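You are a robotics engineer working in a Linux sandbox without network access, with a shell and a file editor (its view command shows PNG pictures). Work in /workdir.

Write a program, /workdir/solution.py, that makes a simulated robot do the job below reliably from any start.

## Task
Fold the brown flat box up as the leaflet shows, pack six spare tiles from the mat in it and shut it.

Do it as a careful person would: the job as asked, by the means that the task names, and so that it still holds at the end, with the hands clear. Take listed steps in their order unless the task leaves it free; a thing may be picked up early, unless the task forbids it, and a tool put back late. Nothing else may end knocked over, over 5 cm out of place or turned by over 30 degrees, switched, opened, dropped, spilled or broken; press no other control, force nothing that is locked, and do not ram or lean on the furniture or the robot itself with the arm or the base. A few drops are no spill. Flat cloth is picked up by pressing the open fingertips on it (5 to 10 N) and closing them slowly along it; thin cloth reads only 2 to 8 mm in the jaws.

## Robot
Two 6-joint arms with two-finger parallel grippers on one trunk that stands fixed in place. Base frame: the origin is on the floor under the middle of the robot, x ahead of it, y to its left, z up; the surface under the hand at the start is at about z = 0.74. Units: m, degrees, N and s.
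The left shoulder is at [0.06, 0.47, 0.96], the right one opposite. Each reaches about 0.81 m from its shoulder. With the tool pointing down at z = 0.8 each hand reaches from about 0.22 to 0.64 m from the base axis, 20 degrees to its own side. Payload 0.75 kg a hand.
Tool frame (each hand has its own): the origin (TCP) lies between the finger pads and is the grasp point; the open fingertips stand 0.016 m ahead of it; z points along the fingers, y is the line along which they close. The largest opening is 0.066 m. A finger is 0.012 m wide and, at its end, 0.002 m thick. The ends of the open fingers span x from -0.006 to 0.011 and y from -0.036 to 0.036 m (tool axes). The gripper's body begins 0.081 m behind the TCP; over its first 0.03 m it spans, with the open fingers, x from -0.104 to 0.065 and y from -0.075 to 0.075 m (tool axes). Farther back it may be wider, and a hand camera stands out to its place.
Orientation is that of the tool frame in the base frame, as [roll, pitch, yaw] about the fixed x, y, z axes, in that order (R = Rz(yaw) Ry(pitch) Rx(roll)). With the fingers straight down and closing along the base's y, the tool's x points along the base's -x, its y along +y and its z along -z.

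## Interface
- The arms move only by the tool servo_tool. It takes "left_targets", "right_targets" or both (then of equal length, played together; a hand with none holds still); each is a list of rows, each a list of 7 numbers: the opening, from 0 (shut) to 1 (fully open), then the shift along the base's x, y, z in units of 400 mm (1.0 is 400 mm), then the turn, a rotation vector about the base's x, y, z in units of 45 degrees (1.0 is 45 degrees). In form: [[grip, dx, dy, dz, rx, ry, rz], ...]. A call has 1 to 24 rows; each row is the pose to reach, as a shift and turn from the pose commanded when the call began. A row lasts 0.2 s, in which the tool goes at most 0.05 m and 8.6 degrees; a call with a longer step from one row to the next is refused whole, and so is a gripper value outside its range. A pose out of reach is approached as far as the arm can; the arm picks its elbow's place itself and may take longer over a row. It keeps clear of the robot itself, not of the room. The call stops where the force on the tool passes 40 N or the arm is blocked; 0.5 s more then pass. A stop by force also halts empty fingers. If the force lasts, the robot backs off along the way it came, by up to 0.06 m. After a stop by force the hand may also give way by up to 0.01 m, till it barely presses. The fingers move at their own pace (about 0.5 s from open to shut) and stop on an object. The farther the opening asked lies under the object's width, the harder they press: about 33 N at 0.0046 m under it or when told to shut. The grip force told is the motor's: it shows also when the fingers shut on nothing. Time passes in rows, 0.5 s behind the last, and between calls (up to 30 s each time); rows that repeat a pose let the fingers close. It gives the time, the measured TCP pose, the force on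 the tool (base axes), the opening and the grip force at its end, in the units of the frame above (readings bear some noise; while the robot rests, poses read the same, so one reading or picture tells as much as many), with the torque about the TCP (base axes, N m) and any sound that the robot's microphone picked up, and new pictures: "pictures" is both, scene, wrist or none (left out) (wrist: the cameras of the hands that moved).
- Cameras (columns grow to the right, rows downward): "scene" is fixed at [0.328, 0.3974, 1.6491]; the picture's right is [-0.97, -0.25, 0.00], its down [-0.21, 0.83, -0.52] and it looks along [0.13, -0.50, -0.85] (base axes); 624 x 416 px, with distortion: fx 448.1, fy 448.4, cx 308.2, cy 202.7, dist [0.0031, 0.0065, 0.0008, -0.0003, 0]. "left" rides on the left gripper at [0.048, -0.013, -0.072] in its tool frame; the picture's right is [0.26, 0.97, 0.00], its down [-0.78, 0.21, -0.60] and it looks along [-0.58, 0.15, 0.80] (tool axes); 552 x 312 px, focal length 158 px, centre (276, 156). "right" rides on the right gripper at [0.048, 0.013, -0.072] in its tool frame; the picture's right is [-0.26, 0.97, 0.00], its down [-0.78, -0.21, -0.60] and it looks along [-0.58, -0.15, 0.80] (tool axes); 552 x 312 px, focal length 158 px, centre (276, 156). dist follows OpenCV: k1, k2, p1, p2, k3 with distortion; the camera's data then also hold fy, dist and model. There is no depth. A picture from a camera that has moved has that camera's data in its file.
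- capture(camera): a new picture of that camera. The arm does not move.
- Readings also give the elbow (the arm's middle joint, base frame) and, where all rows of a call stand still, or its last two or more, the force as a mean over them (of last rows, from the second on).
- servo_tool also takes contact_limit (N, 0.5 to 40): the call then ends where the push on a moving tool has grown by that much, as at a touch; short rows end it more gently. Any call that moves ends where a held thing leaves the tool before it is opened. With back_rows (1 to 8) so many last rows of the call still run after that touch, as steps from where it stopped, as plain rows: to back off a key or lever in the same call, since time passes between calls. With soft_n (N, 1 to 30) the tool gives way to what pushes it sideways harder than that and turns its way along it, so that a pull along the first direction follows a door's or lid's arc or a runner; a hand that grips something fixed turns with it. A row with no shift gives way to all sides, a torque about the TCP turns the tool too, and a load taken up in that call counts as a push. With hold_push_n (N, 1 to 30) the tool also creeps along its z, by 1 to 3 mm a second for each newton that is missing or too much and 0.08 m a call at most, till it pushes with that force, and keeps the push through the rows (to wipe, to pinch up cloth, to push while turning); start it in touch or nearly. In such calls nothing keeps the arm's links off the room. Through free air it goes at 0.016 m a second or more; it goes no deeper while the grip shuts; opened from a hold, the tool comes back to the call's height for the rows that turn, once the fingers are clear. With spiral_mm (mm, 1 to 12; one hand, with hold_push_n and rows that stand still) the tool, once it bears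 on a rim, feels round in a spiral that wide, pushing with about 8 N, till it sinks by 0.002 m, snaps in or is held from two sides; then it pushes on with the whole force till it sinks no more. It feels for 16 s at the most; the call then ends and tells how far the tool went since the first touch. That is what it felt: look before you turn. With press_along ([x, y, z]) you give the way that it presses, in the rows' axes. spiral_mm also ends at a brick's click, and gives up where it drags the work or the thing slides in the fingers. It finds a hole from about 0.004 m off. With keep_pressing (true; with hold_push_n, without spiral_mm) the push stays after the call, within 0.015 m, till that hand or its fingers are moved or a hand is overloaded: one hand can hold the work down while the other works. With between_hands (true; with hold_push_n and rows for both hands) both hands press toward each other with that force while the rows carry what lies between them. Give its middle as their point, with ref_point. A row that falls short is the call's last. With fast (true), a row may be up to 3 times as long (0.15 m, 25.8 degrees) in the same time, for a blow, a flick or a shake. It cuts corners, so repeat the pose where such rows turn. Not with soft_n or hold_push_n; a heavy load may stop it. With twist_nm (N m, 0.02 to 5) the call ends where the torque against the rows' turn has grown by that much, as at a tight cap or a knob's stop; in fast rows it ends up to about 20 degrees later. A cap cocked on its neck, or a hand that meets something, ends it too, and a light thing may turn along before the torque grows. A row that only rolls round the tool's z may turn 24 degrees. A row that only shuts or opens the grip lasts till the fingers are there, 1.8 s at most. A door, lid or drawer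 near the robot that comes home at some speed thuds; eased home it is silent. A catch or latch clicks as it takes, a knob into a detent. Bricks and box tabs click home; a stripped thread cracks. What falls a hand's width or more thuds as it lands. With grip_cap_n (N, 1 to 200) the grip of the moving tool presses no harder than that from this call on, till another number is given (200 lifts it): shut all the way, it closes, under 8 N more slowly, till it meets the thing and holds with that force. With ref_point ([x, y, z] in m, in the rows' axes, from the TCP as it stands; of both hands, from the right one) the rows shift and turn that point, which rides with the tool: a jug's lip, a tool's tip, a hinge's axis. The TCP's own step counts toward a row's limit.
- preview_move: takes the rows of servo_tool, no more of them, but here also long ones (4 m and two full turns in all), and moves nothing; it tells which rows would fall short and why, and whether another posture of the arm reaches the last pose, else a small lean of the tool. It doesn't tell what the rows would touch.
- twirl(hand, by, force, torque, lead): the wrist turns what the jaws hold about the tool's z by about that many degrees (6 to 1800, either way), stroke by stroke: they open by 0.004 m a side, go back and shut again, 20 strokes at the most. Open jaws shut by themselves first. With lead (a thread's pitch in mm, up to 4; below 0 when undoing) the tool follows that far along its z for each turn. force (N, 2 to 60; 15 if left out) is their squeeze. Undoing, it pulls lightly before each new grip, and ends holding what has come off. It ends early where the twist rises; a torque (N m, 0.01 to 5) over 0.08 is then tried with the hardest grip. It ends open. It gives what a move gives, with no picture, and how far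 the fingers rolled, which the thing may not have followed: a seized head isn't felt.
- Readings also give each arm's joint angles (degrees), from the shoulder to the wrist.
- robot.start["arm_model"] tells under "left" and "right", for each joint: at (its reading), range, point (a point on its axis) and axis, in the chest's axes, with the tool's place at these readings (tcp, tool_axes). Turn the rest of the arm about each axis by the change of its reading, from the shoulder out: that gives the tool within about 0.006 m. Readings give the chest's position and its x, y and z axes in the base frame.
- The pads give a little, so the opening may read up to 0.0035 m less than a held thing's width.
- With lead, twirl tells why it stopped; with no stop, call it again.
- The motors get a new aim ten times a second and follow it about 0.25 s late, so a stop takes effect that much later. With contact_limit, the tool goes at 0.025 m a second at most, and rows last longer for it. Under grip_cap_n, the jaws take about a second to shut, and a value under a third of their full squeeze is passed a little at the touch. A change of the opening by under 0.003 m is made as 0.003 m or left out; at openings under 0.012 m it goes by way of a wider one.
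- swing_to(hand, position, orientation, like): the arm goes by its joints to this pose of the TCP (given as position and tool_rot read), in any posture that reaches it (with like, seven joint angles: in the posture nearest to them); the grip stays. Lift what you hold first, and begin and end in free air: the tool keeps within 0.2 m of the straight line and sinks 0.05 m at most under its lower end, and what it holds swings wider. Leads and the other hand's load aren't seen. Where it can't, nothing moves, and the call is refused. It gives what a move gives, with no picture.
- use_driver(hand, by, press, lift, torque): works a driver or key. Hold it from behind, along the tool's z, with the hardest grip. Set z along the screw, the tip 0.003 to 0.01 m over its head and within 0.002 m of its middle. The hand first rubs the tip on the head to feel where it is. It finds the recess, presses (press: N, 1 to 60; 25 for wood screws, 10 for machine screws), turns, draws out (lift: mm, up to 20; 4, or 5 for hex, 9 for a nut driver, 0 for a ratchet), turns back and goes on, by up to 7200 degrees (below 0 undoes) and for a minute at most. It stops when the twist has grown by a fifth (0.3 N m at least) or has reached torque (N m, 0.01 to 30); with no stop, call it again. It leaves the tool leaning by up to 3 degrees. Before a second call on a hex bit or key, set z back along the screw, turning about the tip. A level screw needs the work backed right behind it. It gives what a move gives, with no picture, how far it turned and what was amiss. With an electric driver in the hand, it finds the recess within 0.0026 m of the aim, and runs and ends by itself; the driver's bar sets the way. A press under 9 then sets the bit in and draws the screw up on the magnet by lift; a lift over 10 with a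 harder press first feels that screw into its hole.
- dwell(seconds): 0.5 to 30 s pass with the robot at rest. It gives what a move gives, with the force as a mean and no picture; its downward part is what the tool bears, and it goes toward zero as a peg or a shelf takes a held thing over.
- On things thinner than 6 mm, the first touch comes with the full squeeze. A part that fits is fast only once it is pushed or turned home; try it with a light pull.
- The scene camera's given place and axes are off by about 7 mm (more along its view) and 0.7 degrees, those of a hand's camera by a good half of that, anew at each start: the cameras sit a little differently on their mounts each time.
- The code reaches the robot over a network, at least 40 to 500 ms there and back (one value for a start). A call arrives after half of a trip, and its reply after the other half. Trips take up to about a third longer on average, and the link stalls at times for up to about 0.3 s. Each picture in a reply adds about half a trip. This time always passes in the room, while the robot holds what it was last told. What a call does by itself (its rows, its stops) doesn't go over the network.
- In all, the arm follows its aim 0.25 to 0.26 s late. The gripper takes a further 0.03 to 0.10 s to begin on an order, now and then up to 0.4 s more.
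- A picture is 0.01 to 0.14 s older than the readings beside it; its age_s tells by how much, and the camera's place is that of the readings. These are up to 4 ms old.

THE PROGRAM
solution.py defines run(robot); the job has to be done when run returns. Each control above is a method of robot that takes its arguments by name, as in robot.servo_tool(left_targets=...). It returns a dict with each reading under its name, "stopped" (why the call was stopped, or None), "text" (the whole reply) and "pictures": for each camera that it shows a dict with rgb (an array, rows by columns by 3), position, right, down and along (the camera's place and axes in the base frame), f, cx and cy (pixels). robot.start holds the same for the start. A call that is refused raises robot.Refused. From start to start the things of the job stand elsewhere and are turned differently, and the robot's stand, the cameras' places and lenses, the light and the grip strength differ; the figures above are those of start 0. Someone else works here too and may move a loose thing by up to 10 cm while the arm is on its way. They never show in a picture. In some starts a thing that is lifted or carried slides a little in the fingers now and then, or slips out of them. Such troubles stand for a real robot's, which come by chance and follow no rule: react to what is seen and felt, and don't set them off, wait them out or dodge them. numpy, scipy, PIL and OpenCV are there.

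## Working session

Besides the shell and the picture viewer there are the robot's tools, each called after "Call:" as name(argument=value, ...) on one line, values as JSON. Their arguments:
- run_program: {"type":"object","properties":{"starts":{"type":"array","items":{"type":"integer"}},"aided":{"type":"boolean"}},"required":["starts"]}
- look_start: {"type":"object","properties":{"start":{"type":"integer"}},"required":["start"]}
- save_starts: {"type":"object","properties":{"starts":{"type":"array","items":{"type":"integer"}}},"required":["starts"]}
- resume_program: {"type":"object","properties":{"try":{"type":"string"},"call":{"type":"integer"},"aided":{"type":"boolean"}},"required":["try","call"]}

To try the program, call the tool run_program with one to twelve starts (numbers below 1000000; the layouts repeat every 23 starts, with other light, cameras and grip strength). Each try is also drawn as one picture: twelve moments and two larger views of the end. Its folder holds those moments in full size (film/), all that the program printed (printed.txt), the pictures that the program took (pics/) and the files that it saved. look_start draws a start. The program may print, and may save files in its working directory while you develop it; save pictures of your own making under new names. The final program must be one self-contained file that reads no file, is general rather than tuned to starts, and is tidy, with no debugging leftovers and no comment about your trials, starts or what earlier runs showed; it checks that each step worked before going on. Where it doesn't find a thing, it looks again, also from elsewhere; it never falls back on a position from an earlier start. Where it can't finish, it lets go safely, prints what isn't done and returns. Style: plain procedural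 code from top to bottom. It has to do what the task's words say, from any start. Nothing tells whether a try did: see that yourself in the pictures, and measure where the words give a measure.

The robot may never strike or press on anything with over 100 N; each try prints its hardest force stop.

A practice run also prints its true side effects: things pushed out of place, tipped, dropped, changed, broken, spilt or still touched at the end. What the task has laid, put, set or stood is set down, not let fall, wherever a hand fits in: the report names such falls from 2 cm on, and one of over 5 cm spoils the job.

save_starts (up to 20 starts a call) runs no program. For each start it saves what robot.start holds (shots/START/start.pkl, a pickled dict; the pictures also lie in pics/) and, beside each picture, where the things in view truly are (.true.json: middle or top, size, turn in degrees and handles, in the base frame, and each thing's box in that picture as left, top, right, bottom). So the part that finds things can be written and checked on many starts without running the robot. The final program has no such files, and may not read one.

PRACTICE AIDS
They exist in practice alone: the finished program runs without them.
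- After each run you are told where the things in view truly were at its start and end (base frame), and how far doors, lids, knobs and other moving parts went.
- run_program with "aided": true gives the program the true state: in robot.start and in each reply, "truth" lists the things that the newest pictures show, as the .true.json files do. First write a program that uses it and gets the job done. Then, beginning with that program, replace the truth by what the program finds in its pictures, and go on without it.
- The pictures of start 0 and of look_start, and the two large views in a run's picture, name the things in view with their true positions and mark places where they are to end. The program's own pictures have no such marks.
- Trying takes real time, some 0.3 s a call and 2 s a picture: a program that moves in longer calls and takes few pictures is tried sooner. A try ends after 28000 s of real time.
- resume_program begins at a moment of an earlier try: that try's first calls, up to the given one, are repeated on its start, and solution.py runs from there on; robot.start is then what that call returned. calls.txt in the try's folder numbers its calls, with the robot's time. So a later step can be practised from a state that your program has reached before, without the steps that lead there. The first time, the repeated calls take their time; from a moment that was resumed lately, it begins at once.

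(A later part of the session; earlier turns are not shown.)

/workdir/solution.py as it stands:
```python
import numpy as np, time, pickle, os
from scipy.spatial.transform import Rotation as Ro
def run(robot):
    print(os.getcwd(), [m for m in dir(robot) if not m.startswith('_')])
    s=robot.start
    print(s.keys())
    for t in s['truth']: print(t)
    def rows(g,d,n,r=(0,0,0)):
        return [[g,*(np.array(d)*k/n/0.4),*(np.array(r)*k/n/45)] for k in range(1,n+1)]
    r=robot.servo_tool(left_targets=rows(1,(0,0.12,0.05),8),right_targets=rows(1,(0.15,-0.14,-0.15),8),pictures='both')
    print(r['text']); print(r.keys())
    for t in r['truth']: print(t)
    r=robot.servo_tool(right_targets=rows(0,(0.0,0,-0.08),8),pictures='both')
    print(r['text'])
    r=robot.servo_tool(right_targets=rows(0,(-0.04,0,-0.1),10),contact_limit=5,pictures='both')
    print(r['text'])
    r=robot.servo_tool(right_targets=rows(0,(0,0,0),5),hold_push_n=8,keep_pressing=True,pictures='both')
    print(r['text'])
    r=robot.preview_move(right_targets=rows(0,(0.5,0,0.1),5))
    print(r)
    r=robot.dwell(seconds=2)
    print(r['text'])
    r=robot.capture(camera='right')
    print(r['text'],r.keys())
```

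Call:
run_program(starts=[0], aided=true)

```text
start 0: the program ran to its end; ended at 14 s after 7 calls; force stops 0; side effects: tile box is still touched; picture: runs/003_start0/film.png
truly, at the start (base frame, m): brown flat box middle [0.436, -0.271, 0.741], turned 171.0 degrees; spare tile middle [0.39, 0.055, 0.757], turned -7.0 degrees; brown flat box inside top [0.436, -0.273, 0.743], turned 171.0 degrees; spare tile middle [0.473, 0.04, 0.757], turned -17.0 degrees; spare tile middle [0.489, 0.123, 0.757], turned -4.0 degrees; spare tile middle [0.505, 0.207, 0.757], turned -16.0 degrees; spare tile middle [0.406, 0.139, 0.757], turned -9.0 degrees; spare tile middle [0.422, 0.222, 0.757], turned -14.0 degrees; mat middle [0.448, 0.131, 0.744], turned -11.0 degrees; brown flat box right front ear middle [0.33, -0.156, 0.741], turned to -0.0 degrees (shut 90.0, open 0.0); brown flat box right side middle [0.315, -0.252, 0.741], turned to 0.0 degrees (shut 90.0, open 0.0); brown flat box wall top middle [0.455, -0.152, 0.741], turned to -0.0 degrees (shut 90.0, open 0.0); brown flat box inner wall middle [0.459, -0.128, 0.741], turned to 0.0 degrees (shut 90.0, open 0.0); brown flat box front wall middle [0.451, -0.177, 0.741], turned to -0.0 degrees (shut 90.0, open 0.0); brown flat box right back ear middle [0.3, -0.346, 0.741], turned to 0.0 degrees (shut 90.0, open 0.0); brown flat box left front ear middle [0.573, -0.194, 0.741], turned to -0.0 degrees (shut 90.0, open 0.0)
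truly, at the end (base frame, m): brown flat box middle [0.438, -0.27, 0.741], turned 171.0 degrees; spare tile middle [0.39, 0.055, 0.757], turned -7.0 degrees; brown flat box inside top [0.438, -0.272, 0.743], turned 171.0 degrees; spare tile middle [0.473, 0.04, 0.757], turned -17.0 degrees; spare tile middle [0.489, 0.123, 0.757], turned -4.0 degrees; spare tile middle [0.505, 0.207, 0.757], turned -16.0 degrees; spare tile middle [0.406, 0.139, 0.757], turned -9.0 degrees; spare tile middle [0.422, 0.222, 0.757], turned -14.0 degrees; brown flat box back wall middle [0.423, -0.365, 0.742], turned to 0.0 degrees (shut 90.0, open 0.0); brown flat box front wall middle [0.453, -0.176, 0.742], turned to 0.0 degrees (shut 90.0, open 0.0); brown flat box left side middle [0.56, -0.289, 0.742], turned to 0.0 degrees (shut 90.0, open 0.0); brown flat box wall top middle [0.457, -0.151, 0.742], turned to -0.0 degrees (shut 90.0, open 0.0); brown flat box right side middle [0.316, -0.251, 0.742], turned to 0.0 degrees (shut 90.0, open 0.0); brown flat box inner wall middle [0.46, -0.127, 0.742], turned to -0.0 degrees (shut 90.0, open 0.0); brown flat box left back ear middle [0.544, -0.383, 0.742], turned to 0.0 degrees (shut 90.0, open 0.0); brown flat box left front ear middle [0.575, -0.193, 0.742], turned to 0.0 degrees (shut 90.0, open 0.0)
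truly, parts that move: brown flat box right front ear turns from 90 (shut) to 0 (open) degrees: -0 at the start, -0 to -0 on the way, -0 at the end; brown flat box right side turns from 90 (shut) to 0 (open) degrees: 0 at the start, 0 to 0 on the way, 0 at the end; brown flat box wall top turns from 90 (shut) to 0 (open) degrees: -0 at the start, -0 to -0 on the way, -0 at the end; brown flat box inner wall turns from 90 (shut) to 0 (open) degrees: 0 at the start, 0 to 0 on the way, -0 at the end; brown flat box front wall turns from 90 (shut) to 0 (open) degrees: -0 at the start, -0 to -0 on the way, 0 at the end; brown flat box right back ear turns from 90 (shut) to 0 (open) degrees: 0 at the start, 0 to 0 on the way, 0 at the end; brown flat box left front ear turns from 90 (shut) to 0 (open) degrees: -0 at the start, -0 to -0 on the way, 0 at the end; brown flat box left side turns from 90 (shut) to 0 (open) degrees: 0 at the start, 0 to 0 on the way, 0 at the end
brown flat box back wall', 'centre': [0.422, -0.365, 0.742], 'moves': 'turns', 'axis': [-0.99, 0.16, 0.0], 'pivot': [0.426, -0.344, 0.741], 'now': 0.0, 'shut_open': [90.0, 0.0]}, {'name': 'brown flat box front wall', 'centre': [0.452, -0.176, 0.742], 'moves': 'turns', 'axis': [0.99, -0.16, 0.0], 'pivot': [0.449, -0.197, 0.741], 'now': 0.0, 'shut_open': [90.0, 0.0]}, {'name': 'brown flat box left side', 'centre': [0.559, -0.29, 0.742], 'moves': 'turns', 'axis': [-0.16, -0.99, 0.0], 'pivot': [0.537, -0.286, 0.741], 'now': 0.0, 'shut_open': [90.0, 0.0]}, {'name': 'brown flat box wall top', 'centre': [0.456, -0.151, 0.742], 'moves': 'turns', 'axis': [0.99, -0.16, 0.0], 'pivot': [0.455, -0.155, 0.742], 'now': -0.0, 'shut_open': [90.0, 0.0]}, {'name': 'brown flat box right side', 'centre': [0.315, -0.252, 0.742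], 'moves': 'turns', 'axis': [0.16, 0.99, 0.0], 'pivot': [0.337, -0.255, 0.741], 'now': 0.0, 'shut_open': [90.0, 0.0]}, {'name': 'brown flat box inner wall', 'centre': [0.46, -0.127, 0.742], 'handles': [[0.462, -0.114, 0.742]], 'moves': 'turns', 'axis': [0.99, -0.16, 0.0], 'pivot': [0.456, -0.148, 0.742], 'now': -0.0, 'shut_open': [90.0, 0.0]}, {'name': 'brown flat box left back ear', 'centre': [0.544, -0.384, 0.742], 'handles': [[0.532, -0.4, 0.742]], 'moves': 'turns', 'axis': [-0.99, 0.16, 0.0], 'pivot': [0.548, -0.36, 0.742], 'now': 0.0, 'shut_open': [90.0, 0.0]}, {'name': 'brown flat box left front ear', 'centre': [0.574, -0.193, 0.742], 'handles': [[0.568, -0.171, 0.742]], 'moves': 'turns', 'axis': [0.99, -0.16, 0.0], 'pivot': [0.57, -0.22, 0.742], 'now': 0.0, 'shut_open': [90.0, 0.0]}], 'pictures': {}}
t: 13.8
left_position: [0.3889, 0.2748, 1.0218]
left_tool_rot: [179.4, -1.3, 179.9]
left_force: [1.3, -0.8, 0.0]
left_mean force: [1.82, -1.02, 0.87]
left_ft_torque: [0.02, 0.05, 0.01]
left_finger_gap: 0.066
left_grasp_force: 0.1
left_joint angles: [30.6, 5.7, 0.0, 90.2, 0.1, 85.5, 30.5]
left_elbow: [0.1371, 0.4249, 1.253]
right_position: [0.4486, -0.2701, 0.7581]
right_tool_rot: [179.7, -0.2, -179.9]
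right_force: [-5.6, -3.3, 9.2]
right_mean force: [-6.11, -2.74, 9.38]
right_still pressing with: 8
right_ft_torque: [-0.07, 0.1, 0.05]
right_finger_gap: 0.0
right_grasp_force: 23.8
right_joint angles: [27.0, 35.8, 0.0, 98.8, 0.6, 45.5, 26.5]
right_elbow: [0.259, -0.3679, 1.168]
chest position: [-0.0002, 0.0001, 0.9601]
chest axes: [[1.0, 0.0, 0.0002], [0.0, 1.0, 0.0], [-0.0002, 0.0, 1.0]]
taken dict_keys(['stopped', 'text', 'taken', 'truth', 'pictures'])
```

```bash
cd /workdir; ls -R runs/003_start0 | head -60; cat runs/003_start0/calls.txt | cut -c1-300; cut -c1-260 runs/003_start0/printed.txt | grep -v "^{'name" | head -130 | grep -v -E "elbow|chest|torque"
```

```text
runs/003_start0:
calls.txt
film
film.png
pics
printed.txt
solution.py

runs/003_start0/film:
00_0s.png
01_0s.png
02_2s.png
03_2s.png
04_5s.png
05_5s.png
06_9s.png
07_9s.png
08_11s.png
09_11s.png
10_14s.png
11_14s.png

runs/003_start0/pics:
000_left.json
000_left.png
000_right.json
000_right.png
000_scene.json
000_scene.png
001_left.json
001_left.png
001_right.json
001_right.png
001_scene.json
001_scene.png
002_right.json
002_right.png
002_scene.json
002_scene.png
003_right.json
003_right.png
003_scene.json
003_scene.png
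004_right.json
004_right.png
004_scene.json
004_scene.png
007_right.json
007_right.png
1 2.3 s servo_tool
2 4.7 s servo_tool
3 9.2 s servo_tool
4 11.0 s servo_tool
5 11.2 s preview_move
6 13.8 s dwell
7 14.0 s capture
/workdir/runs/003_start0 ['Refused', 'start']
t: 2.3
left_position: [0.3907, 0.2736, 1.0225]
left_tool_rot: [179.3, -1.3, 179.9]
left_force: [3.8, -2.8, 0.4]
left_finger_gap: 0.066
left_grasp_force: 0.1
left_joint angles: [30.6, 6.2, 0.0, 89.5, 0.1, 85.9, 30.5]
right_position: [0.4767, -0.2687, 0.9117]
right_tool_rot: [179.7, -0.5, -179.9]
right_force: [-1.8, -0.4, 1.1]
right_finger_gap: 0.066
right_grasp_force: 0.0
right_joint angles: [25.6, 24.7, 0.0, 84.0, 0.5, 71.6, 25.2]
left joints allow a turn about the tool's z of: [200.0, -140.0]
right joints allow a turn about the tool's z of: [150.0, -200.0]
t: 4.7
left_position: [0.3893, 0.2748, 1.0222]
left_tool_rot: [179.3, -1.4, 179.9]
left_force: [3.6, -2.6, 1.6]
left_finger_gap: 0.066
left_grasp_force: 0.1
left_joint angles: [30.6, 5.9, 0.0, 89.9, 0.1, 85.8, 30.5]
right_position: [0.4789, -0.2683, 0.8351]
right_tool_rot: [179.7, 0.0, -179.9]
right_force: [1.5, 0.8, 1.3]
right_finger_gap: 0.0
right_grasp_force: 23.4
right_joint angles: [25.6, 31.0, 0.0, 89.3, 0.4, 59.6, 25.3]
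right joints allow a turn about the tool's z of: [150.0, -200.0]
t: 9.2
left_position: [0.3893, 0.2747, 1.0222]
left_tool_rot: [179.4, -1.2, 179.9]
left_force: [1.8, -2.2, 1.0]
left_finger_gap: 0.066
left_grasp_force: 0.1
left_joint angles: [30.6, 5.7, 0.0, 90.1, 0.1, 85.6, 30.5]
right_position: [0.447, -0.2715, 0.7584]
right_tool_rot: [-179.9, -0.5, -179.8]
right_force: [-2.9, -1.1, 0.8]
right_finger_gap: 0.0
right_grasp_force: 24.1
right_joint angles: [27.1, 35.7, 0.0, 99.0, 0.2, 45.8, 26.7]
right joints allow a turn about the tool's z of: [150.0, -200.0]
stopped in row 9 (right hand): the force on the tool changed by as much as was asked; the commanded pose now lies on the row's line, as far along as the tool got
t: 11.0
left_position: [0.3891, 0.2748, 1.0219]
left_tool_rot: [179.4, -1.3, 179.9]
left_force: [2.1, -1.8, 1.1]
left_mean force: [1.94, -1.21, 1.19]
left_finger_gap: 0.066
left_grasp_force: 0.0
left_joint angles: [30.6, 5.7, 0.0, 90.1, 0.1, 85.6, 30.5]
right_position: [0.448, -0.2705, 0.7581]
right_tool_rot: [179.8, -0.3, -179.9]
right_force: [-7.5, -2.3, 13.5]
right_mean force: [-5.35, -2.63, 8.49]
right_still pressing with: 8
right_finger_gap: 0.0
right_grasp_force: 23.2
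right_joint angles: [27.1, 35.7, 0.0, 98.9, 0.5, 45.5, 26.5]
right joints allow a turn about the tool's z of: [150.0, -200.0]
{'stopped': None, 'text': 'right hand would fall short: row 2, 3, 4, 5 (row 2: joint 2 at its end (1 is at the shoulder); short by 0.025 m and 0.0 degrees; no clear posture reaches the last pose from here)', 'right hand would fall short': 'row 2, 3, 4, 5 (row 
t: 13.8
left_position: [0.3889, 0.2748, 1.0218]
left_tool_rot: [179.4, -1.3, 179.9]
left_force: [1.3, -0.8, 0.0]
left_mean force: [1.82, -1.02, 0.87]
left_finger_gap: 0.066
left_grasp_force: 0.1
left_joint angles: [30.6, 5.7, 0.0, 90.2, 0.1, 85.5, 30.5]
right_position: [0.4486, -0.2701, 0.7581]
right_tool_rot: [179.7, -0.2, -179.9]
right_force: [-5.6, -3.3, 9.2]
right_mean force: [-6.11, -2.74, 9.38]
right_still pressing with: 8
right_finger_gap: 0.0
right_grasp_force: 23.8
right_joint angles: [27.0, 35.8, 0.0, 98.8, 0.6, 45.5, 26.5]
taken dict_keys(['stopped', 'text', 'taken', 'truth', 'pictures'])
```

View /workdir/runs/003_start0/film.png

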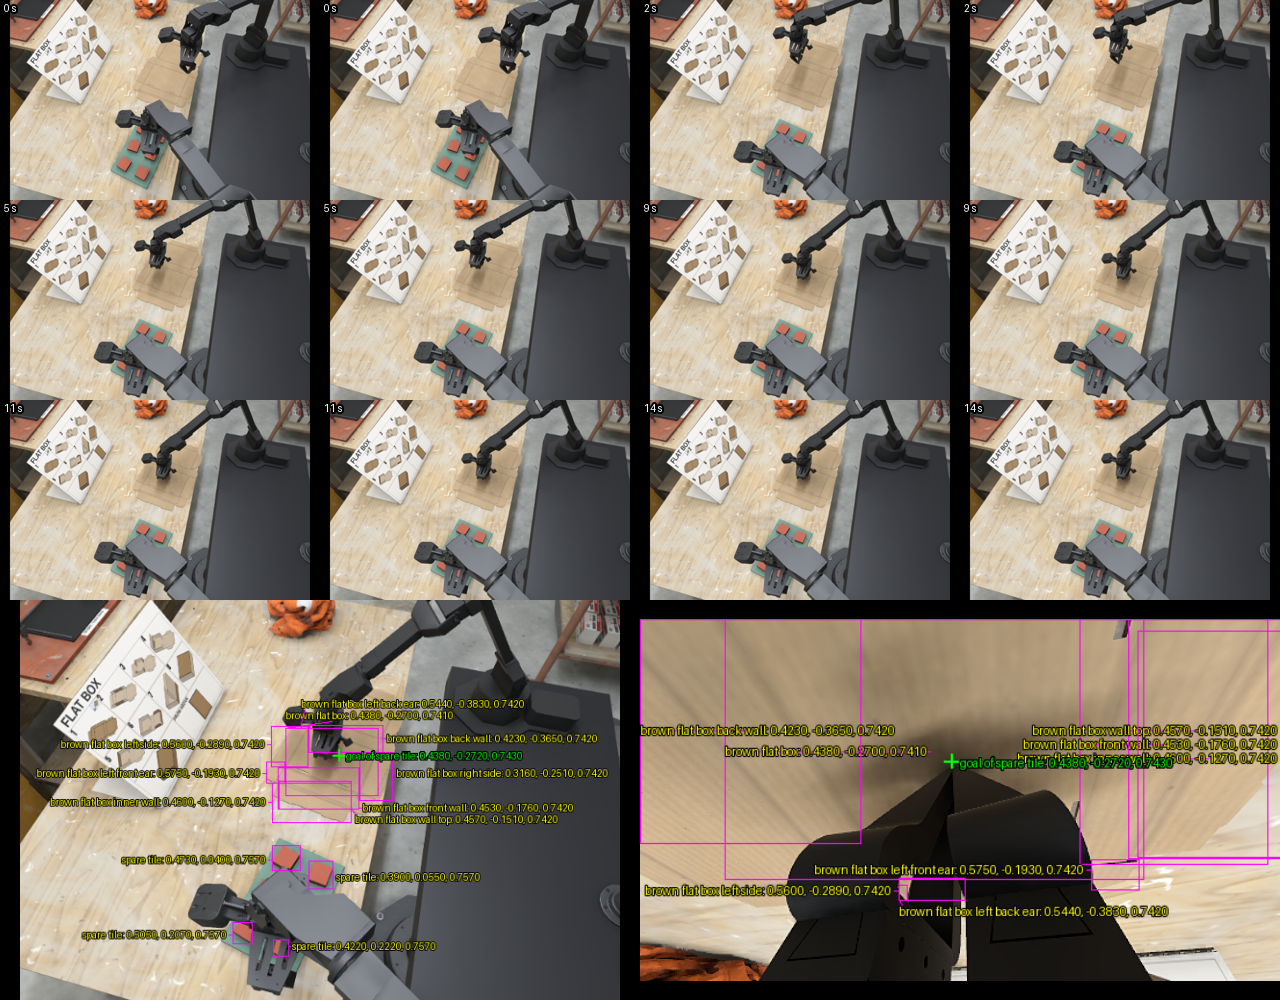

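```bash
cd /workdir; cat > tools.py <<'E'
import json,pickle,cv2,numpy as np
def load(path):
    p=json.load(open(path+'.json')); p={k:(np.array(v) if isinstance(v,list) else v) for k,v in p.items()}
    p['rgb']=cv2.imread(path+'.png')[:,:,::-1].copy(); return p
def proj(p,P):
    d=np.asarray(P)-p['position']; z=d@p['along']; x=d@p['right']/z; y=d@p['down']/z
    if 'dist' in p:
        k1,k2,p1,p2,k3=p['dist']; r=x*x+y*y; s=1+k1*r+k2*r*r+k3*r**3
        x,y=x*s+2*p1*x*y+p2*(r+2*x*x),y*s+p1*(r+2*y*y)+2*p2*x*y
    return np.stack([p['cx']+p['f']*x,p['cy']+p.get('fy',p['f'])*y],-1)
def top(p,c,yaw,xr=(-.17,.17),yr=(-.2,.32),res=.0005,z=.743):
    X,Y=np.meshgrid(np.arange(*xr,res),np.arange(yr[1],yr[0],-res)); y=np.radians(yaw)
    P=np.stack([c[0]+X*np.cos(y)-Y*np.sin(y),c[1]+X*np.sin(y)+Y*np.cos(y),X*0+z],-1)
    u=proj(p,P).astype(np.float32)-.5
    return cv2.remap(p['rgb'],u[...,0],u[...,1],cv2.INTER_CUBIC)
def save(n,im): cv2.imwrite(n,im[:,:,::-1])
E
python3 -c "
from tools import *
o=[]
for s in (12,17,22):
    p=pickle.load(open(f'shots/{s}/start.pkl','rb'))['pictures']['scene']
    b=json.load(open(f'shots/{s}/pics/000_scene.true.json'))['things'][0]
    o.append(top(p,b['centre'],b['yaw']))
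save('v/a.png',np.hstack(o))
a=[load('runs/003_start0/pics/'+n)['rgb'] for n in ('001_right','002_right')]
save('v/b.png',cv2.resize(np.vstack(a),None,fx=2,fy=2,interpolation=cv2.INTER_CUBIC))
"
```

```text
(no output)
```

View /workdir/v/a.png

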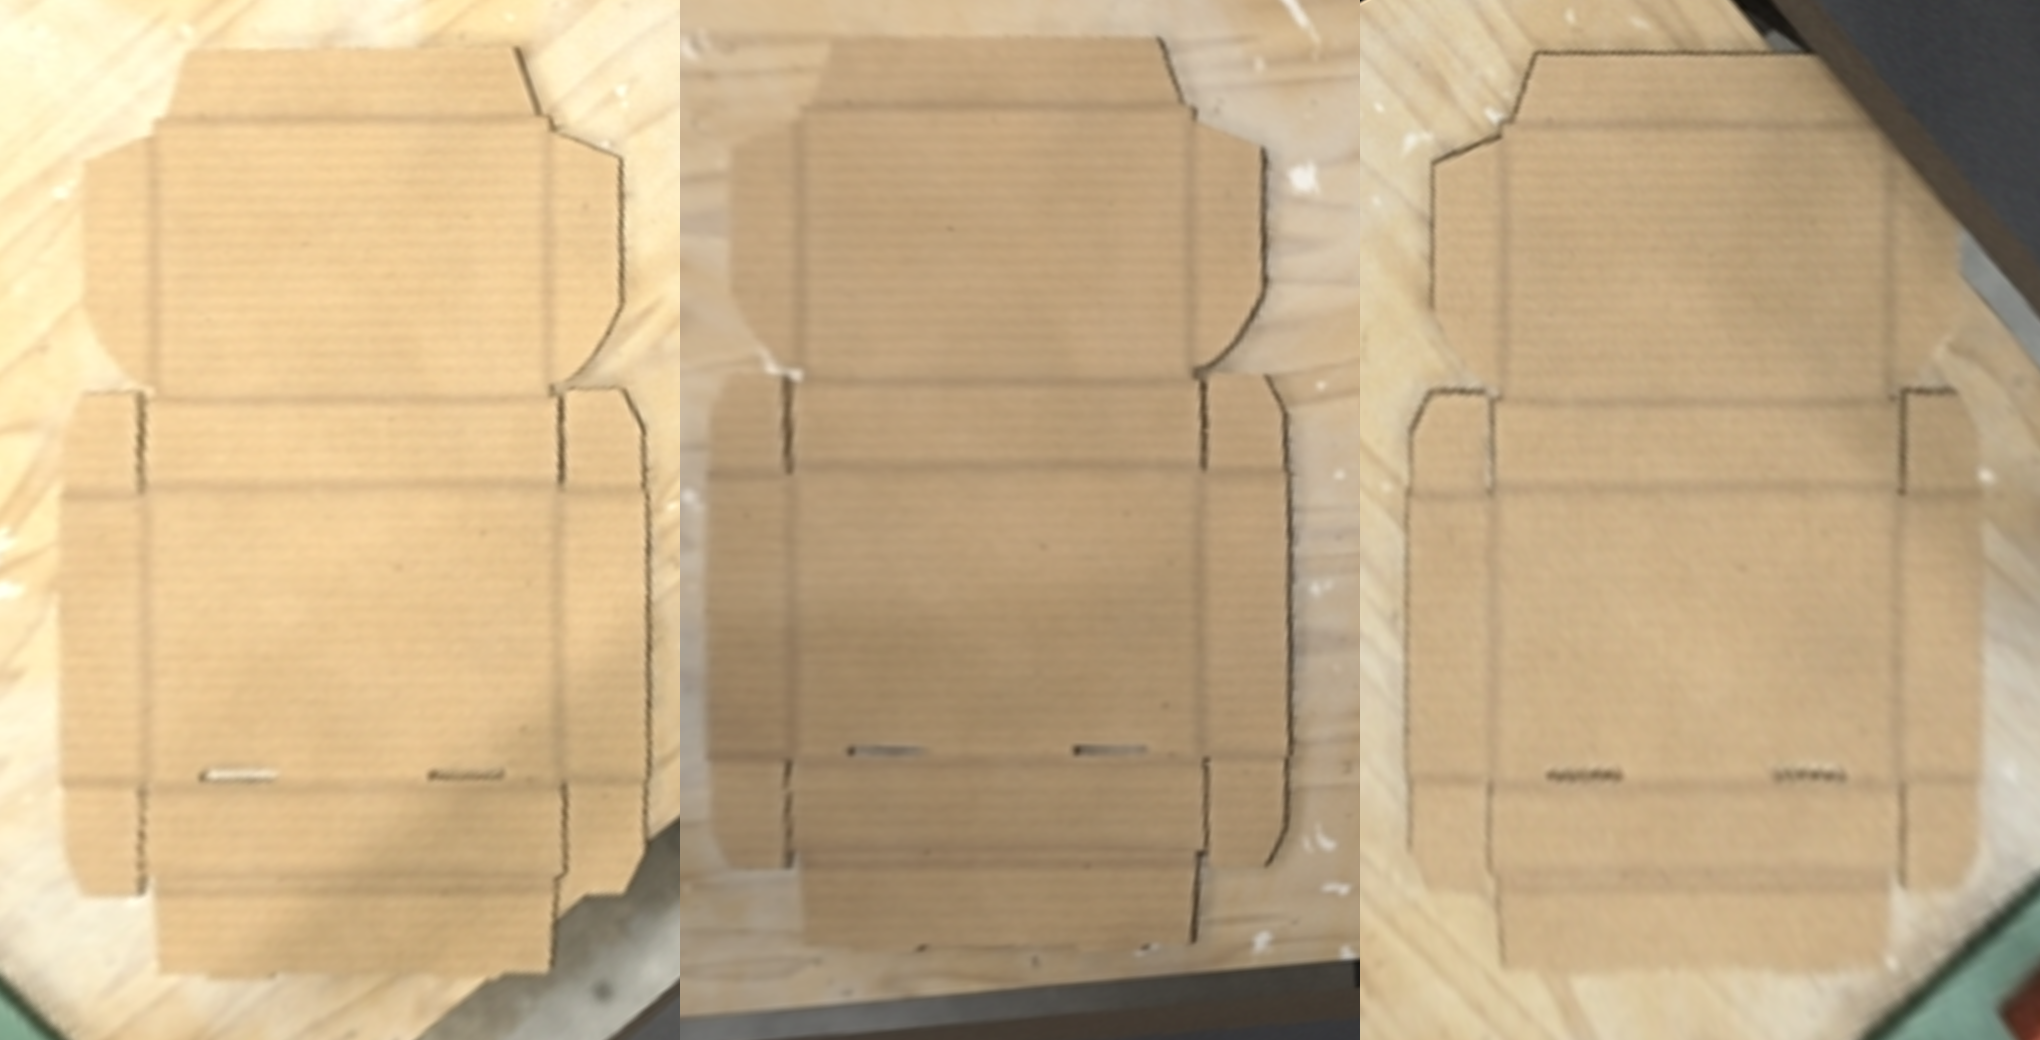

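View /workdir/v/b.png

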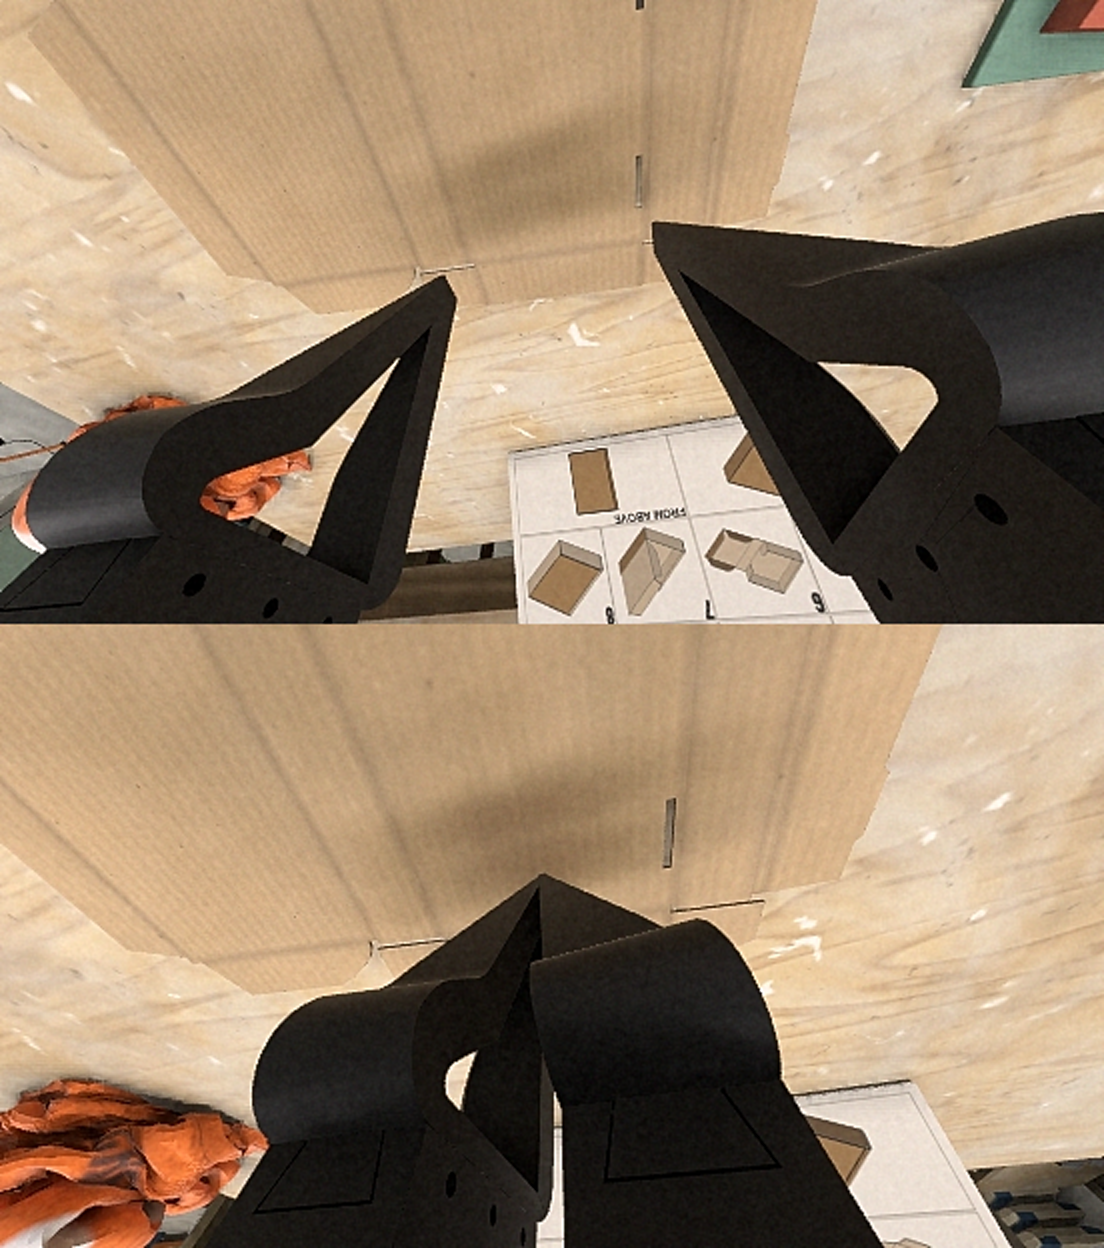

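```bash
cd /workdir
cat > lib0.py <<'E'
import numpy as np, pickle
from scipy.spatial.transform import Rotation as Ro
np.set_printoptions(precision=4,suppress=True,linewidth=160)
def rv(v): return Ro.from_rotvec(np.radians(v)).as_matrix()
def vr(R): return np.degrees(Ro.from_matrix(R).as_rotvec())
class Rig:
    def __init__(s,robot):
        s.robot=robot; s.r=robot.start; s.log=[]
        s.cmd={h:s.read(h) for h in ('left','right')}; s.grip={h:s.r[h+'_finger_gap']/.066 for h in ('left','right')}
    def read(s,h): return np.array(s.r[h+'_position']),Ro.from_euler('xyz',s.r[h+'_tool_rot'],degrees=True).as_matrix()
    def play(s,h,keys,step=.02,ang=6,hold=0,**kw):
        p,R=s.cmd[h]; g=s.grip[h]; seq=[]
        for p1,R1,g1 in keys:
            v=vr(R1@R.T); n=int(max(1,np.ceil(np.linalg.norm(p1-p)/step),np.ceil(np.linalg.norm(v)/ang)))
            for k in range(1,n+1): seq.append((p+(p1-p)*k/n,rv(v*k/n)@R,g+(g1-g)*k/n))
            p,R,g=p1,R1,g1
        seq+=[seq[-1]]*hold
        pics=kw.pop('pictures',None)
        while seq:
            part,seq=seq[:24],seq[24:]
            p0,R0=s.cmd[h]
            rows=[[float(np.clip(g,0,1)),*((p-p0)/.4).tolist(),*(vr(R@R0.T)/45).tolist()] for p,R,g in part]
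            k=dict(kw)
            if pics and not seq: k['pictures']=pics
            s.r=s.robot.servo_tool(**{h+'_targets':rows},**k)
            s.cmd[h]=part[-1][:2]; s.grip[h]=part[-1][2]
            s.log.append((h,s.cmd[h],s.r))
            if s.r['stopped']:
                print('STOP',s.r['stopped']); s.cmd[h]=s.read(h); break
        return s.r
    def go(s,h,p,R=None,g=None,**kw):
        return s.play(h,[(np.array(p,float),s.cmd[h][1] if R is None else R,s.grip[h] if g is None else g)],**kw)
    def dump(s): pickle.dump((s.robot.start,s.log),open('log.pkl','wb'))
    def parts(s):
        return {t['name'].replace('brown flat box','').strip():t for t in s.r.get('truth',[])}
    def show(s,h,tag=''):
        T=s.parts(); p,R=s.read(h)
        print(tag,'p',p,'err',np.round((p-s.cmd[h][0])*1000,1),np.round(vr(R@s.cmd[h][1].T),1),'F',s.r[h+'_force'],'gap',s.r[h+'_finger_gap'],s.r[h+'_grasp_force'],
              {k:t['now'] for k,t in T.items() if abs(t.get('now',0))>0},(T['']['centre'],T['']['yaw'],T['']['tilt']) if '' in T else '', s.r.get('sound',''))
DOWN=np.diag([-1.,1,-1])
E
cat > exp.py <<'E'
def run(robot):
    s=Rig(robot); rng=np.random.default_rng(0)
    s.go('left',[.3,.4,1.0],DOWN,step=.04)
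    h='right'
    for i in range(14):
        p=np.array([rng.uniform(.32,.5),rng.uniform(-.4,-.15),rng.uniform(.79,.88)])
        R=rv([*rng.uniform(-20,20,2),0])@rv([0,0,rng.uniform(-100,120)])@DOWN
        s.go(h,p,R,g=float(i%2),step=.04,ang=8,hold=2,pictures='wrist')
        s.r=robot.dwell(seconds=1.5); s.log.append((h,s.cmd[h],s.r))
        for d in rng.normal(size=(3,3))*[[.002],[.005],[.012]]:
            s.go(h,s.cmd[h][0]+d,hold=3)
    s.dump()
E
cat lib0.py exp.py > solution.py
```

```text
(no output)
```

Call:
run_program(starts=[0], aided=true)

```text
start 0: the program ran to its end; ended at 137 s after 71 calls; force stops 0; side effects: none; picture: runs/004_start0/film.png
truly, at the start (base frame, m): brown flat box middle [0.436, -0.271, 0.741], turned 171.0 degrees; spare tile middle [0.39, 0.055, 0.757], turned -7.0 degrees; brown flat box inside top [0.436, -0.273, 0.743], turned 171.0 degrees; spare tile middle [0.473, 0.04, 0.757], turned -17.0 degrees; spare tile middle [0.489, 0.123, 0.757], turned -4.0 degrees; spare tile middle [0.505, 0.207, 0.757], turned -16.0 degrees; spare tile middle [0.406, 0.139, 0.757], turned -9.0 degrees; spare tile middle [0.422, 0.222, 0.757], turned -14.0 degrees; mat middle [0.448, 0.131, 0.744], turned -11.0 degrees; brown flat box right front ear middle [0.33, -0.156, 0.741], turned to -0.0 degrees (shut 90.0, open 0.0); brown flat box right side middle [0.315, -0.252, 0.741], turned to 0.0 degrees (shut 90.0, open 0.0); brown flat box wall top middle [0.455, -0.152, 0.741], turned to -0.0 degrees (shut 90.0, open 0.0); brown flat box inner wall middle [0.459, -0.128, 0.741], turned to 0.0 degrees (shut 90.0, open 0.0); brown flat box front wall middle [0.451, -0.177, 0.741], turned to -0.0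 degrees (shut 90.0, open 0.0); brown flat box right back ear middle [0.3, -0.346, 0.741], turned to 0.0 degrees (shut 90.0, open 0.0); brown flat box left front ear middle [0.573, -0.194, 0.741], turned to -0.0 degrees (shut 90.0, open 0.0)
truly, at the end (base frame, m): brown flat box middle [0.436, -0.271, 0.741], turned 171.0 degrees; spare tile middle [0.39, 0.055, 0.757], turned -7.0 degrees; brown flat box inside top [0.436, -0.273, 0.743], turned 171.0 degrees; spare tile middle [0.473, 0.04, 0.757], turned -17.0 degrees; spare tile middle [0.489, 0.123, 0.757], turned -4.0 degrees; spare tile middle [0.505, 0.207, 0.757], turned -16.0 degrees; spare tile middle [0.406, 0.139, 0.757], turned -9.0 degrees; spare tile middle [0.422, 0.222, 0.757], turned -14.0 degrees; brown flat box right front ear middle [0.33, -0.156, 0.741], turned to -0.0 degrees (shut 90.0, open 0.0); brown flat box front wall middle [0.451, -0.177, 0.741], turned to -0.0 degrees (shut 90.0, open 0.0); brown flat box wall top middle [0.455, -0.152, 0.741], turned to -0.0 degrees (shut 90.0, open 0.0); brown flat box inner wall middle [0.459, -0.128, 0.741], turned to 0.0 degrees (shut 90.0, open 0.0); brown flat box right side middle [0.315, -0.252, 0.741], turned to 0.0 degrees (shut 90.0, open 0.0); brown flat box right back ear middle [0.3, -0.346, 0.741], turned to 0.0 degrees (shut 90.0, open 0.0); brown flat box left front ear middle [0.573, -0.194, 0.741], turned to -0.0 degrees (shut 90.0, open 0.0); brown flat box back wall middle [0.421, -0.366, 0.741], turned to -0.0 degrees (shut 90.0, open 0.0)
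truly, parts that move: brown flat box right front ear turns from 90 (shut) to 0 (open) degrees: -0 at the start, -0 to -0 on the way, -0 at the end; brown flat box right side turns from 90 (shut) to 0 (open) degrees: 0 at the start, 0 to 0 on the way, 0 at the end; brown flat box wall top turns from 90 (shut) to 0 (open) degrees: -0 at the start, -0 to -0 on the way, -0 at the end; brown flat box inner wall turns from 90 (shut) to 0 (open) degrees: 0 at the start, 0 to 0 on the way, 0 at the end; brown flat box front wall turns from 90 (shut) to 0 (open) degrees: -0 at the start, -0 to -0 on the way, -0 at the end; brown flat box right back ear turns from 90 (shut) to 0 (open) degrees: 0 at the start, 0 to 0 on the way, 0 at the end; brown flat box left front ear turns from 90 (shut) to 0 (open) degrees: -0 at the start, -0 to -0 on the way, -0 at the end; brown flat box back wall turns from 90 (shut) to 0 (open) degrees: -0 at the start, -0 to -0 on the way, -0 at the end
```

```bash
cd /workdir; cat > kin.py <<'E'
import numpy as np
from scipy.spatial.transform import Rotation as Ro
IDX=[0,1,3,4,5,6]
class Kin:
    def __init__(s,m,chest=np.array([0,0,.96])):
        s.at=np.array(m['at'])[IDX]; s.pt=np.array(m['point'])[IDX]+chest; s.ax=np.array(m['axis'])[IDX]; s.ax/=np.linalg.norm(s.ax,axis=1)[:,None]
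        s.rng=np.array(m['range'])[IDX]; s.tcp=np.array(m['tcp'])+chest; s.R=Ro.from_matrix(np.array(m['tool_axes']).T).as_matrix()
    def fk(s,q):
        R=np.eye(3); t=np.zeros(3); P=[];A=[]
        Rs=Ro.from_rotvec(s.ax*np.radians(q-s.at)[:,None]).as_matrix()
        for i in range(6):
            P.append(R@s.pt[i]+t); A.append(R@s.ax[i])
            t=t+R@(s.pt[i]-Rs[i]@s.pt[i]); R=R@Rs[i]
        p=R@s.tcp+t; P=np.array(P);A=np.array(A)
        return p,R@s.R,np.vstack([np.cross(A,p-P).T,A.T]),P
    def ik(s,p,R,q,n=30):
        q=np.array(q,float)
        for i in range(n):
            p0,R0,J,_=s.fk(q); e=np.r_[p-p0,Ro.from_matrix(R@R0.T).as_rotvec()]
            if np.abs(e).max()<1e-5: break
            W=np.array([1,1,1,.2,.2,.2]); Jw=J*W[:,None]
            d=np.linalg.solve(Jw.T@Jw+1e-5*np.eye(6),Jw.T@(e*W)); d*=min(1,.5/np.abs(d).max())
            q=np.clip(q+np.degrees(d),s.rng[:,0],s.rng[:,1])
        return q,np.linalg.norm(e[:3])+.1*np.linalg.norm(e[3:])
E
python3 -c "
from kin import *
import pickle
np.set_printoptions(precision=2,suppress=True,linewidth=200)
st,log=pickle.load(open('runs/004_start0/log.pkl','rb'))
K=Kin(st['arm_model']['right']); qp=None
for h,(p,R),r in log[1:32]:
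    q=np.array(r['right_joint angles'])[IDX]; pr=np.array(r['right_position']); Rr=Ro.from_euler('xyz',r['right_tool_rot'],degrees=True).as_matrix()
    pf,Rf,J,_=K.fk(q); qr,_=K.ik(pr,Rr,q); qc,_=K.ik(p,R,q)
    tau=J.T@np.r_[r['right_force'],r['right_ft_torque']]
    print(np.round((pr-p)*1000,1),'dq',qc-qr,'mv',0 if qp is None else np.round(qc-qp,1),'tau',tau, np.round(np.linalg.norm(pf-pr)*1000,1)); qp=qc
"
```

```text
[-2.1  0.5  6.5] dq [ 0.28  0.24  0.88 -1.12 -2.26  0.59] mv 0 tau [ 0.25 -0.64 -0.32  0.11  0.15  0.03] 0.5
[-2.3  0.2  6. ] dq [ 0.31  0.17  0.87 -1.14 -2.27  0.62] mv [ 0.  0. -0.  0.  0. -0.] tau [-0.15 -0.39 -0.12 -0.06  0.18  0.05] 0.7
[-4.6 -1.7  4. ] dq [ 0.38  0.19  0.26 -1.06 -1.97  0.6 ] mv [ 0.1  0.6 -0.9  0.   0.3 -0. ] tau [-0.04  0.22  1.42  0.12  0.88  0.01] 0.5
[-3.5 -1.4 -1. ] dq [ 0.43 -0.89  1.01 -1.13 -2.16  0.9 ] mv [-0.  -1.1  2.1 -0.1 -1.   0.2] tau [-0.12 -0.93 -1.31 -0.21 -0.41  0.  ] 0.3
[-5.4 -5.  -5.5] dq [ 0.77 -1.5   0.75 -1.1  -1.99  1.26] mv [ 1.3 -1.8  7.4  0.  -5.3  2.3] tau [-0.01 -0.25 -1.78 -0.17 -1.    0.01] 0.5
[  7.5 -36.2 -18.8] dq [ 1.23 -3.03 -0.81  6.85 -3.3   0.  ] mv [  20.8  -10.9    1.7    3.4   -7.4 -108.5] tau [ 0.02  0.3  -1.39 -0.18 -0.98  0.  ] 0.3
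[  7.2 -36.3 -18.7] dq [ 1.2  -2.96 -0.9   6.87 -3.26  0.  ] mv [ 0. -0.  0. -0.  0.  0.] tau [-0.09 -0.22 -1.19 -0.23 -0.61 -0.02] 0.6
[  4.9 -34.8 -19.2] dq [ 0.82 -2.7  -1.43  6.97 -2.59  0.  ] mv [-0.4  0.1 -0.3 -0.   0.1  0. ] tau [ 0.56  0.21 -1.01  0.17 -0.83  0.  ] 0.4
[  2.2 -35.9 -15.3] dq [ 0.62 -1.76 -2.12  7.06 -2.68  0.  ] mv [-0.4  0.9 -0.7 -0.1 -0.2  0. ] tau [-0.04  0.42  0.79  0.13  0.42 -0.  ] 0.4
[  7.3 -35.6 -18.4] dq [ 1.16 -2.93 -0.95  7.   -3.03  0.  ] mv [ 0.6 -2.   2.9 -0.  -0.8  0. ] tau [ 0.04 -0.12 -1.72 -0.27 -0.98 -0.02] 0.2
[-89.   75.8  17.2] dq [-26.75  -0.9    4.39  27.56 -20.21   0.  ] mv [-27.9   1.9   5.7  20.4 -17.5   0. ] tau [ 0.23  0.09 -1.37 -0.08 -0.88 -0.02] 0.5
[-89.3  75.6  17.2] dq [-26.76  -0.85   4.3   27.56 -20.17   0.  ] mv [ 0.  0. -0. -0.  0.  0.] tau [ 0.15  0.03 -1.18 -0.07 -0.76  0.01] 0.5
[-89.1  75.7  16.6] dq [-26.97  -0.92   4.22  27.86 -19.92   0.  ] mv [ 0.  -0.4  0.3  0.   0.1  0. ] tau [ 0.31 -0.35 -1.52 -0.06 -0.76  0.01] 0.5
[-91.6  79.3  15.3] dq [-27.48  -0.35   2.91  28.01 -18.35   0.  ] mv [-1.2 -0.4 -1.2 -0.2  1.5  0. ] tau [ 0.42  0.11 -1.15  0.06 -0.89 -0.01] 0.3
[-107.7   69.7   12.1] dq [-27.11   1.96  -2.08  27.79 -15.6    0.  ] mv [ 0.4  2.4 -5.  -0.3  2.9  0. ] tau [ 0.48  0.25 -1.2   0.06 -0.98  0.01] 0.4
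[-121.4  112.2  -19. ] dq [-24.91  13.15 -27.13   6.79  22.68 126.29] mv [  2.3  11.1 -25.  -21.4  38.4 126.3] tau [ 0.26  0.31 -1.12  0.05 -0.94  0.06] 0.5
[-121.8  112.   -18.8] dq [-24.94  13.25 -27.25   6.81  22.73 126.29] mv [ 0.  0.  0. -0. -0.  0.] tau [ 0.16  0.12 -0.81  0.02 -0.67  0.03] 0.4
[-122.6  110.2  -19.6] dq [-25.02  13.28 -27.44   6.94  22.84 126.41] mv [ 0.1 -0.5  0.7  0.  -0.1  0.1] tau [-0.14  0.55 -0.31 -0.12 -0.5  -0.03] 0.3
[-121.2  111.2  -19.4] dq [-25.35  12.67 -26.13   6.9   22.17 126.71] mv [ 0.5 -1.1  1.6  0.1 -0.4  0.5] tau [-0.04 -0.05 -1.36 -0.23 -0.93 -0.03] 0.7
[-123.7  113.1  -17.1] dq [-25.61  13.82 -28.07   7.35  22.84 125.39] mv [-1.9  1.2 -0.5 -0.6 -1.  -1.5] tau [ 0.29 -0.38 -1.7  -0.09 -0.87 -0.  ] 0.3
[-119.8  112.   -11.4] dq [-43.44  -0.49  -9.29  52.29  -3.52  65.64] mv [ -0.6 -21.2  46.3  11.6 -52.4  20.8] tau [ 0.28 -0.3  -1.35 -0.22 -0.46 -0.  ] 0.4
[-120.2  111.6  -11.5] dq [-43.43  -0.44  -9.38  52.21  -3.46  65.82] mv [-0.  0. -0.  0.  0. -0.] tau [-0.13  0.13 -0.88 -0.18 -0.26  0.02] 0.4
[-123.4  108.6  -12.8] dq [-43.1   -0.12 -10.34  52.1   -2.74  66.43] mv [ 0.2  0.3 -0.9 -0.1  0.6  0.3] tau [-0.32  0.8   0.92  0.1   0.22 -0.01] 0.4
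[-120.5  112.2  -14.5] dq [-44.14  -1.55  -8.26  50.78  -3.78  66.9 ] mv [ 0.7 -1.9  2.2 -0.2 -0.3  0.9] tau [ 0.18  0.31 -0.91 -0.18 -0.59 -0.04] 0.5
[-123.   112.4  -14.3] dq [-43.69   0.76 -11.05  47.04  -0.91  72.07] mv [-2.  -2.2 -2.7  0.5  5.  -2.3] tau [ 0.29  0.26 -0.73 -0.09 -0.57 -0.02] 0.2
[-123.6  109.9  -13.9] dq [-25.85  -2.1    0.77  23.61  -4.06 119.36] mv [ 13.1  28.8 -52.    9.2  26.7  40.7] tau [-0.09  0.31  1.75  0.16  1.21  0.03] 0.4
[-123.1  110.3  -13.5] dq [-25.82  -2.18   1.01  23.6   -4.21 119.42] mv [-0.  0. -0.  0. -0. -0.] tau [-0.69 -0.49  0.92 -0.23  0.9  -0.04] 0.2
[-121.5  111.2  -11.2] dq [-25.78  -2.31   1.73  23.61  -4.73 119.19] mv [ 0.  -0.1  0.6  0.1 -0.5 -0.1] tau [-0.05 -0.71 -0.32 -0.07  0.09  0.01] 0.6
[-119.6  110.9  -14.2] dq [-25.72  -3.29   2.93  23.66  -5.2  118.99] mv [ 0.7 -1.   1.2 -0.  -0.3  0.7] tau [ 0.28 -0.37 -0.08  0.04  0.02 -0.02] 0.7
[-124.6  108.8  -29.2] dq [-25.81  -3.16  -0.38  23.11  -3.01 120.45] mv [-1.8  0.  -4.3 -0.2  4.4 -1. ] tau [0.25 0.43 0.49 0.16 0.13 0.01] 0.4
[-117.6  111.9  -17.9] dq [-33.51  -7.17  -3.07  84.9    5.8   45.5 ] mv [ 15.5 -35.7  55.6  -4.4 -37.6 -82.5] tau [ 0.27  0.1  -1.4  -0.17 -0.29  0.03] 0.3
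```

```bash
cd /workdir; python3 -c "
from kin import *
import pickle
np.set_printoptions(precision=2,suppress=True,linewidth=200)
st,log=pickle.load(open('runs/004_start0/log.pkl','rb'))
for h,(p,R),r in log[1:40:5]:
    print(p,Ro.from_matrix(R).as_euler('xyz',degrees=True),r['right_position'],r['right_tool_rot'],r['right_joint angles'],[l for l in r['text'].split('\n') if not l.startswith(('left_','right_','chest','t:'))])
print([k for k in log[6][2]])
"
```

```text
[ 0.43 -0.33  0.79] [163.61 -16.43 -76.81] [0.4326, -0.3321, 0.8002] [162.2, -15.9, -77.2] [25.7, 36.9, 0.0, 90.2, -11.2, 74.4, -69.6] ["right joints allow a turn about the tool's z of: [240.0, -100.0]"]
[ 0.35 -0.18  0.84] [176.37   7.79  85.98] [0.3591, -0.2204, 0.8199] [166.6, 11.1, 49.6] [46.9, 27.0, 0.0, 102.2, -15.8, 62.1, -175.2] ['right hand out of reach, approached as far as the arm can: row 17 (row 17: joint 6 at its end (1 is at the shoulder); short by 0.004 m and 4.0 degrees)', "right joints allow a turn about the tool's z of: [350.0, 0.0]"]
[ 0.44 -0.3   0.8 ] [172.98  -5.51 148.59] [0.3549, -0.227, 0.8194] [166.5, 10.8, 50.1] [46.8, 25.7, 0.0, 104.6, -16.3, 60.6, -175.2] ['right hand out of reach, approached as far as the arm can: row 1 (row 1: joint 6 at its end (1 is at the shoulder); short by 0.016 m and 7.0 degrees)', "right joints allow a turn about the tool's z of: [350.0, 0.0]"]
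[ 0.48 -0.34  0.85] [ 171.76  -19.71 -105.4 ] [0.3588, -0.231, 0.8271] [165.6, 10.0, 50.2] [46.4, 24.3, 0.0, 105.2, -17.3, 60.5, -175.2] ['right hand out of reach, approached as far as the arm can: row 1 (row 1: joint 6 at its end (1 is at the shoulder); short by 0.005 m and 7.0 degrees)', "right joints allow a turn about the tool's z of: [350.0, 0.0]"]
[ 0.39 -0.35  0.8 ] [-176.16    7.78 -131.9 ] [0.273, -0.2384, 0.7868] [163.9, -20.5, 25.7] [63.0, 16.4, 0.0, 135.5, -51.7, 32.7, -94.5] ["right joints allow a turn about the tool's z of: [0.0, -20.0]"]
[ 0.5  -0.16  0.83] [ 170.13    3.   -163.81] [0.3755, -0.0529, 0.8175] [175.2, -11.4, -7.7] [57.6, 42.9, 0.0, 72.0, -13.7, 65.3, -108.5] ["right joints allow a turn about the tool's z of: [280.0, -60.0]"]
[ 0.32 -0.18  0.88] [-159.48   10.77  -64.07] [0.205, -0.0722, 0.8604] [149.7, -28.5, 97.1] [79.7, 11.2, 0.0, 129.1, -79.7, 21.4, -117.4] ["right joints allow a turn about the tool's z of: [290.0, -60.0]"]
[ 0.49 -0.39  0.86] [-166.1    13.69 -120.1 ] [0.3642, -0.2781, 0.848] [157.2, -30.1, 39.2] [46.5, 6.4, 0.0, 138.1, -73.7, 27.5, -101.2] ["right joints allow a turn about the tool's z of: [270.0, -70.0]"]
['stopped', 'text', 't', 'left_position', 'left_tool_rot', 'left_force', 'left_ft_torque', 'left_finger_gap', 'left_grasp_force', 'left_joint angles', 'left_elbow', 'right_position', 'right_tool_rot', 'right_force', 'right_ft_torque', 'right_finger_gap', 'right_grasp_force', 'right_joint angles', 'right_elbow', 'right hand out of reach, approached as far as the arm can', "right joints allow a turn about the tool's z of", 'chest position', 'chest axes', 'truth', 'pictures']
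```

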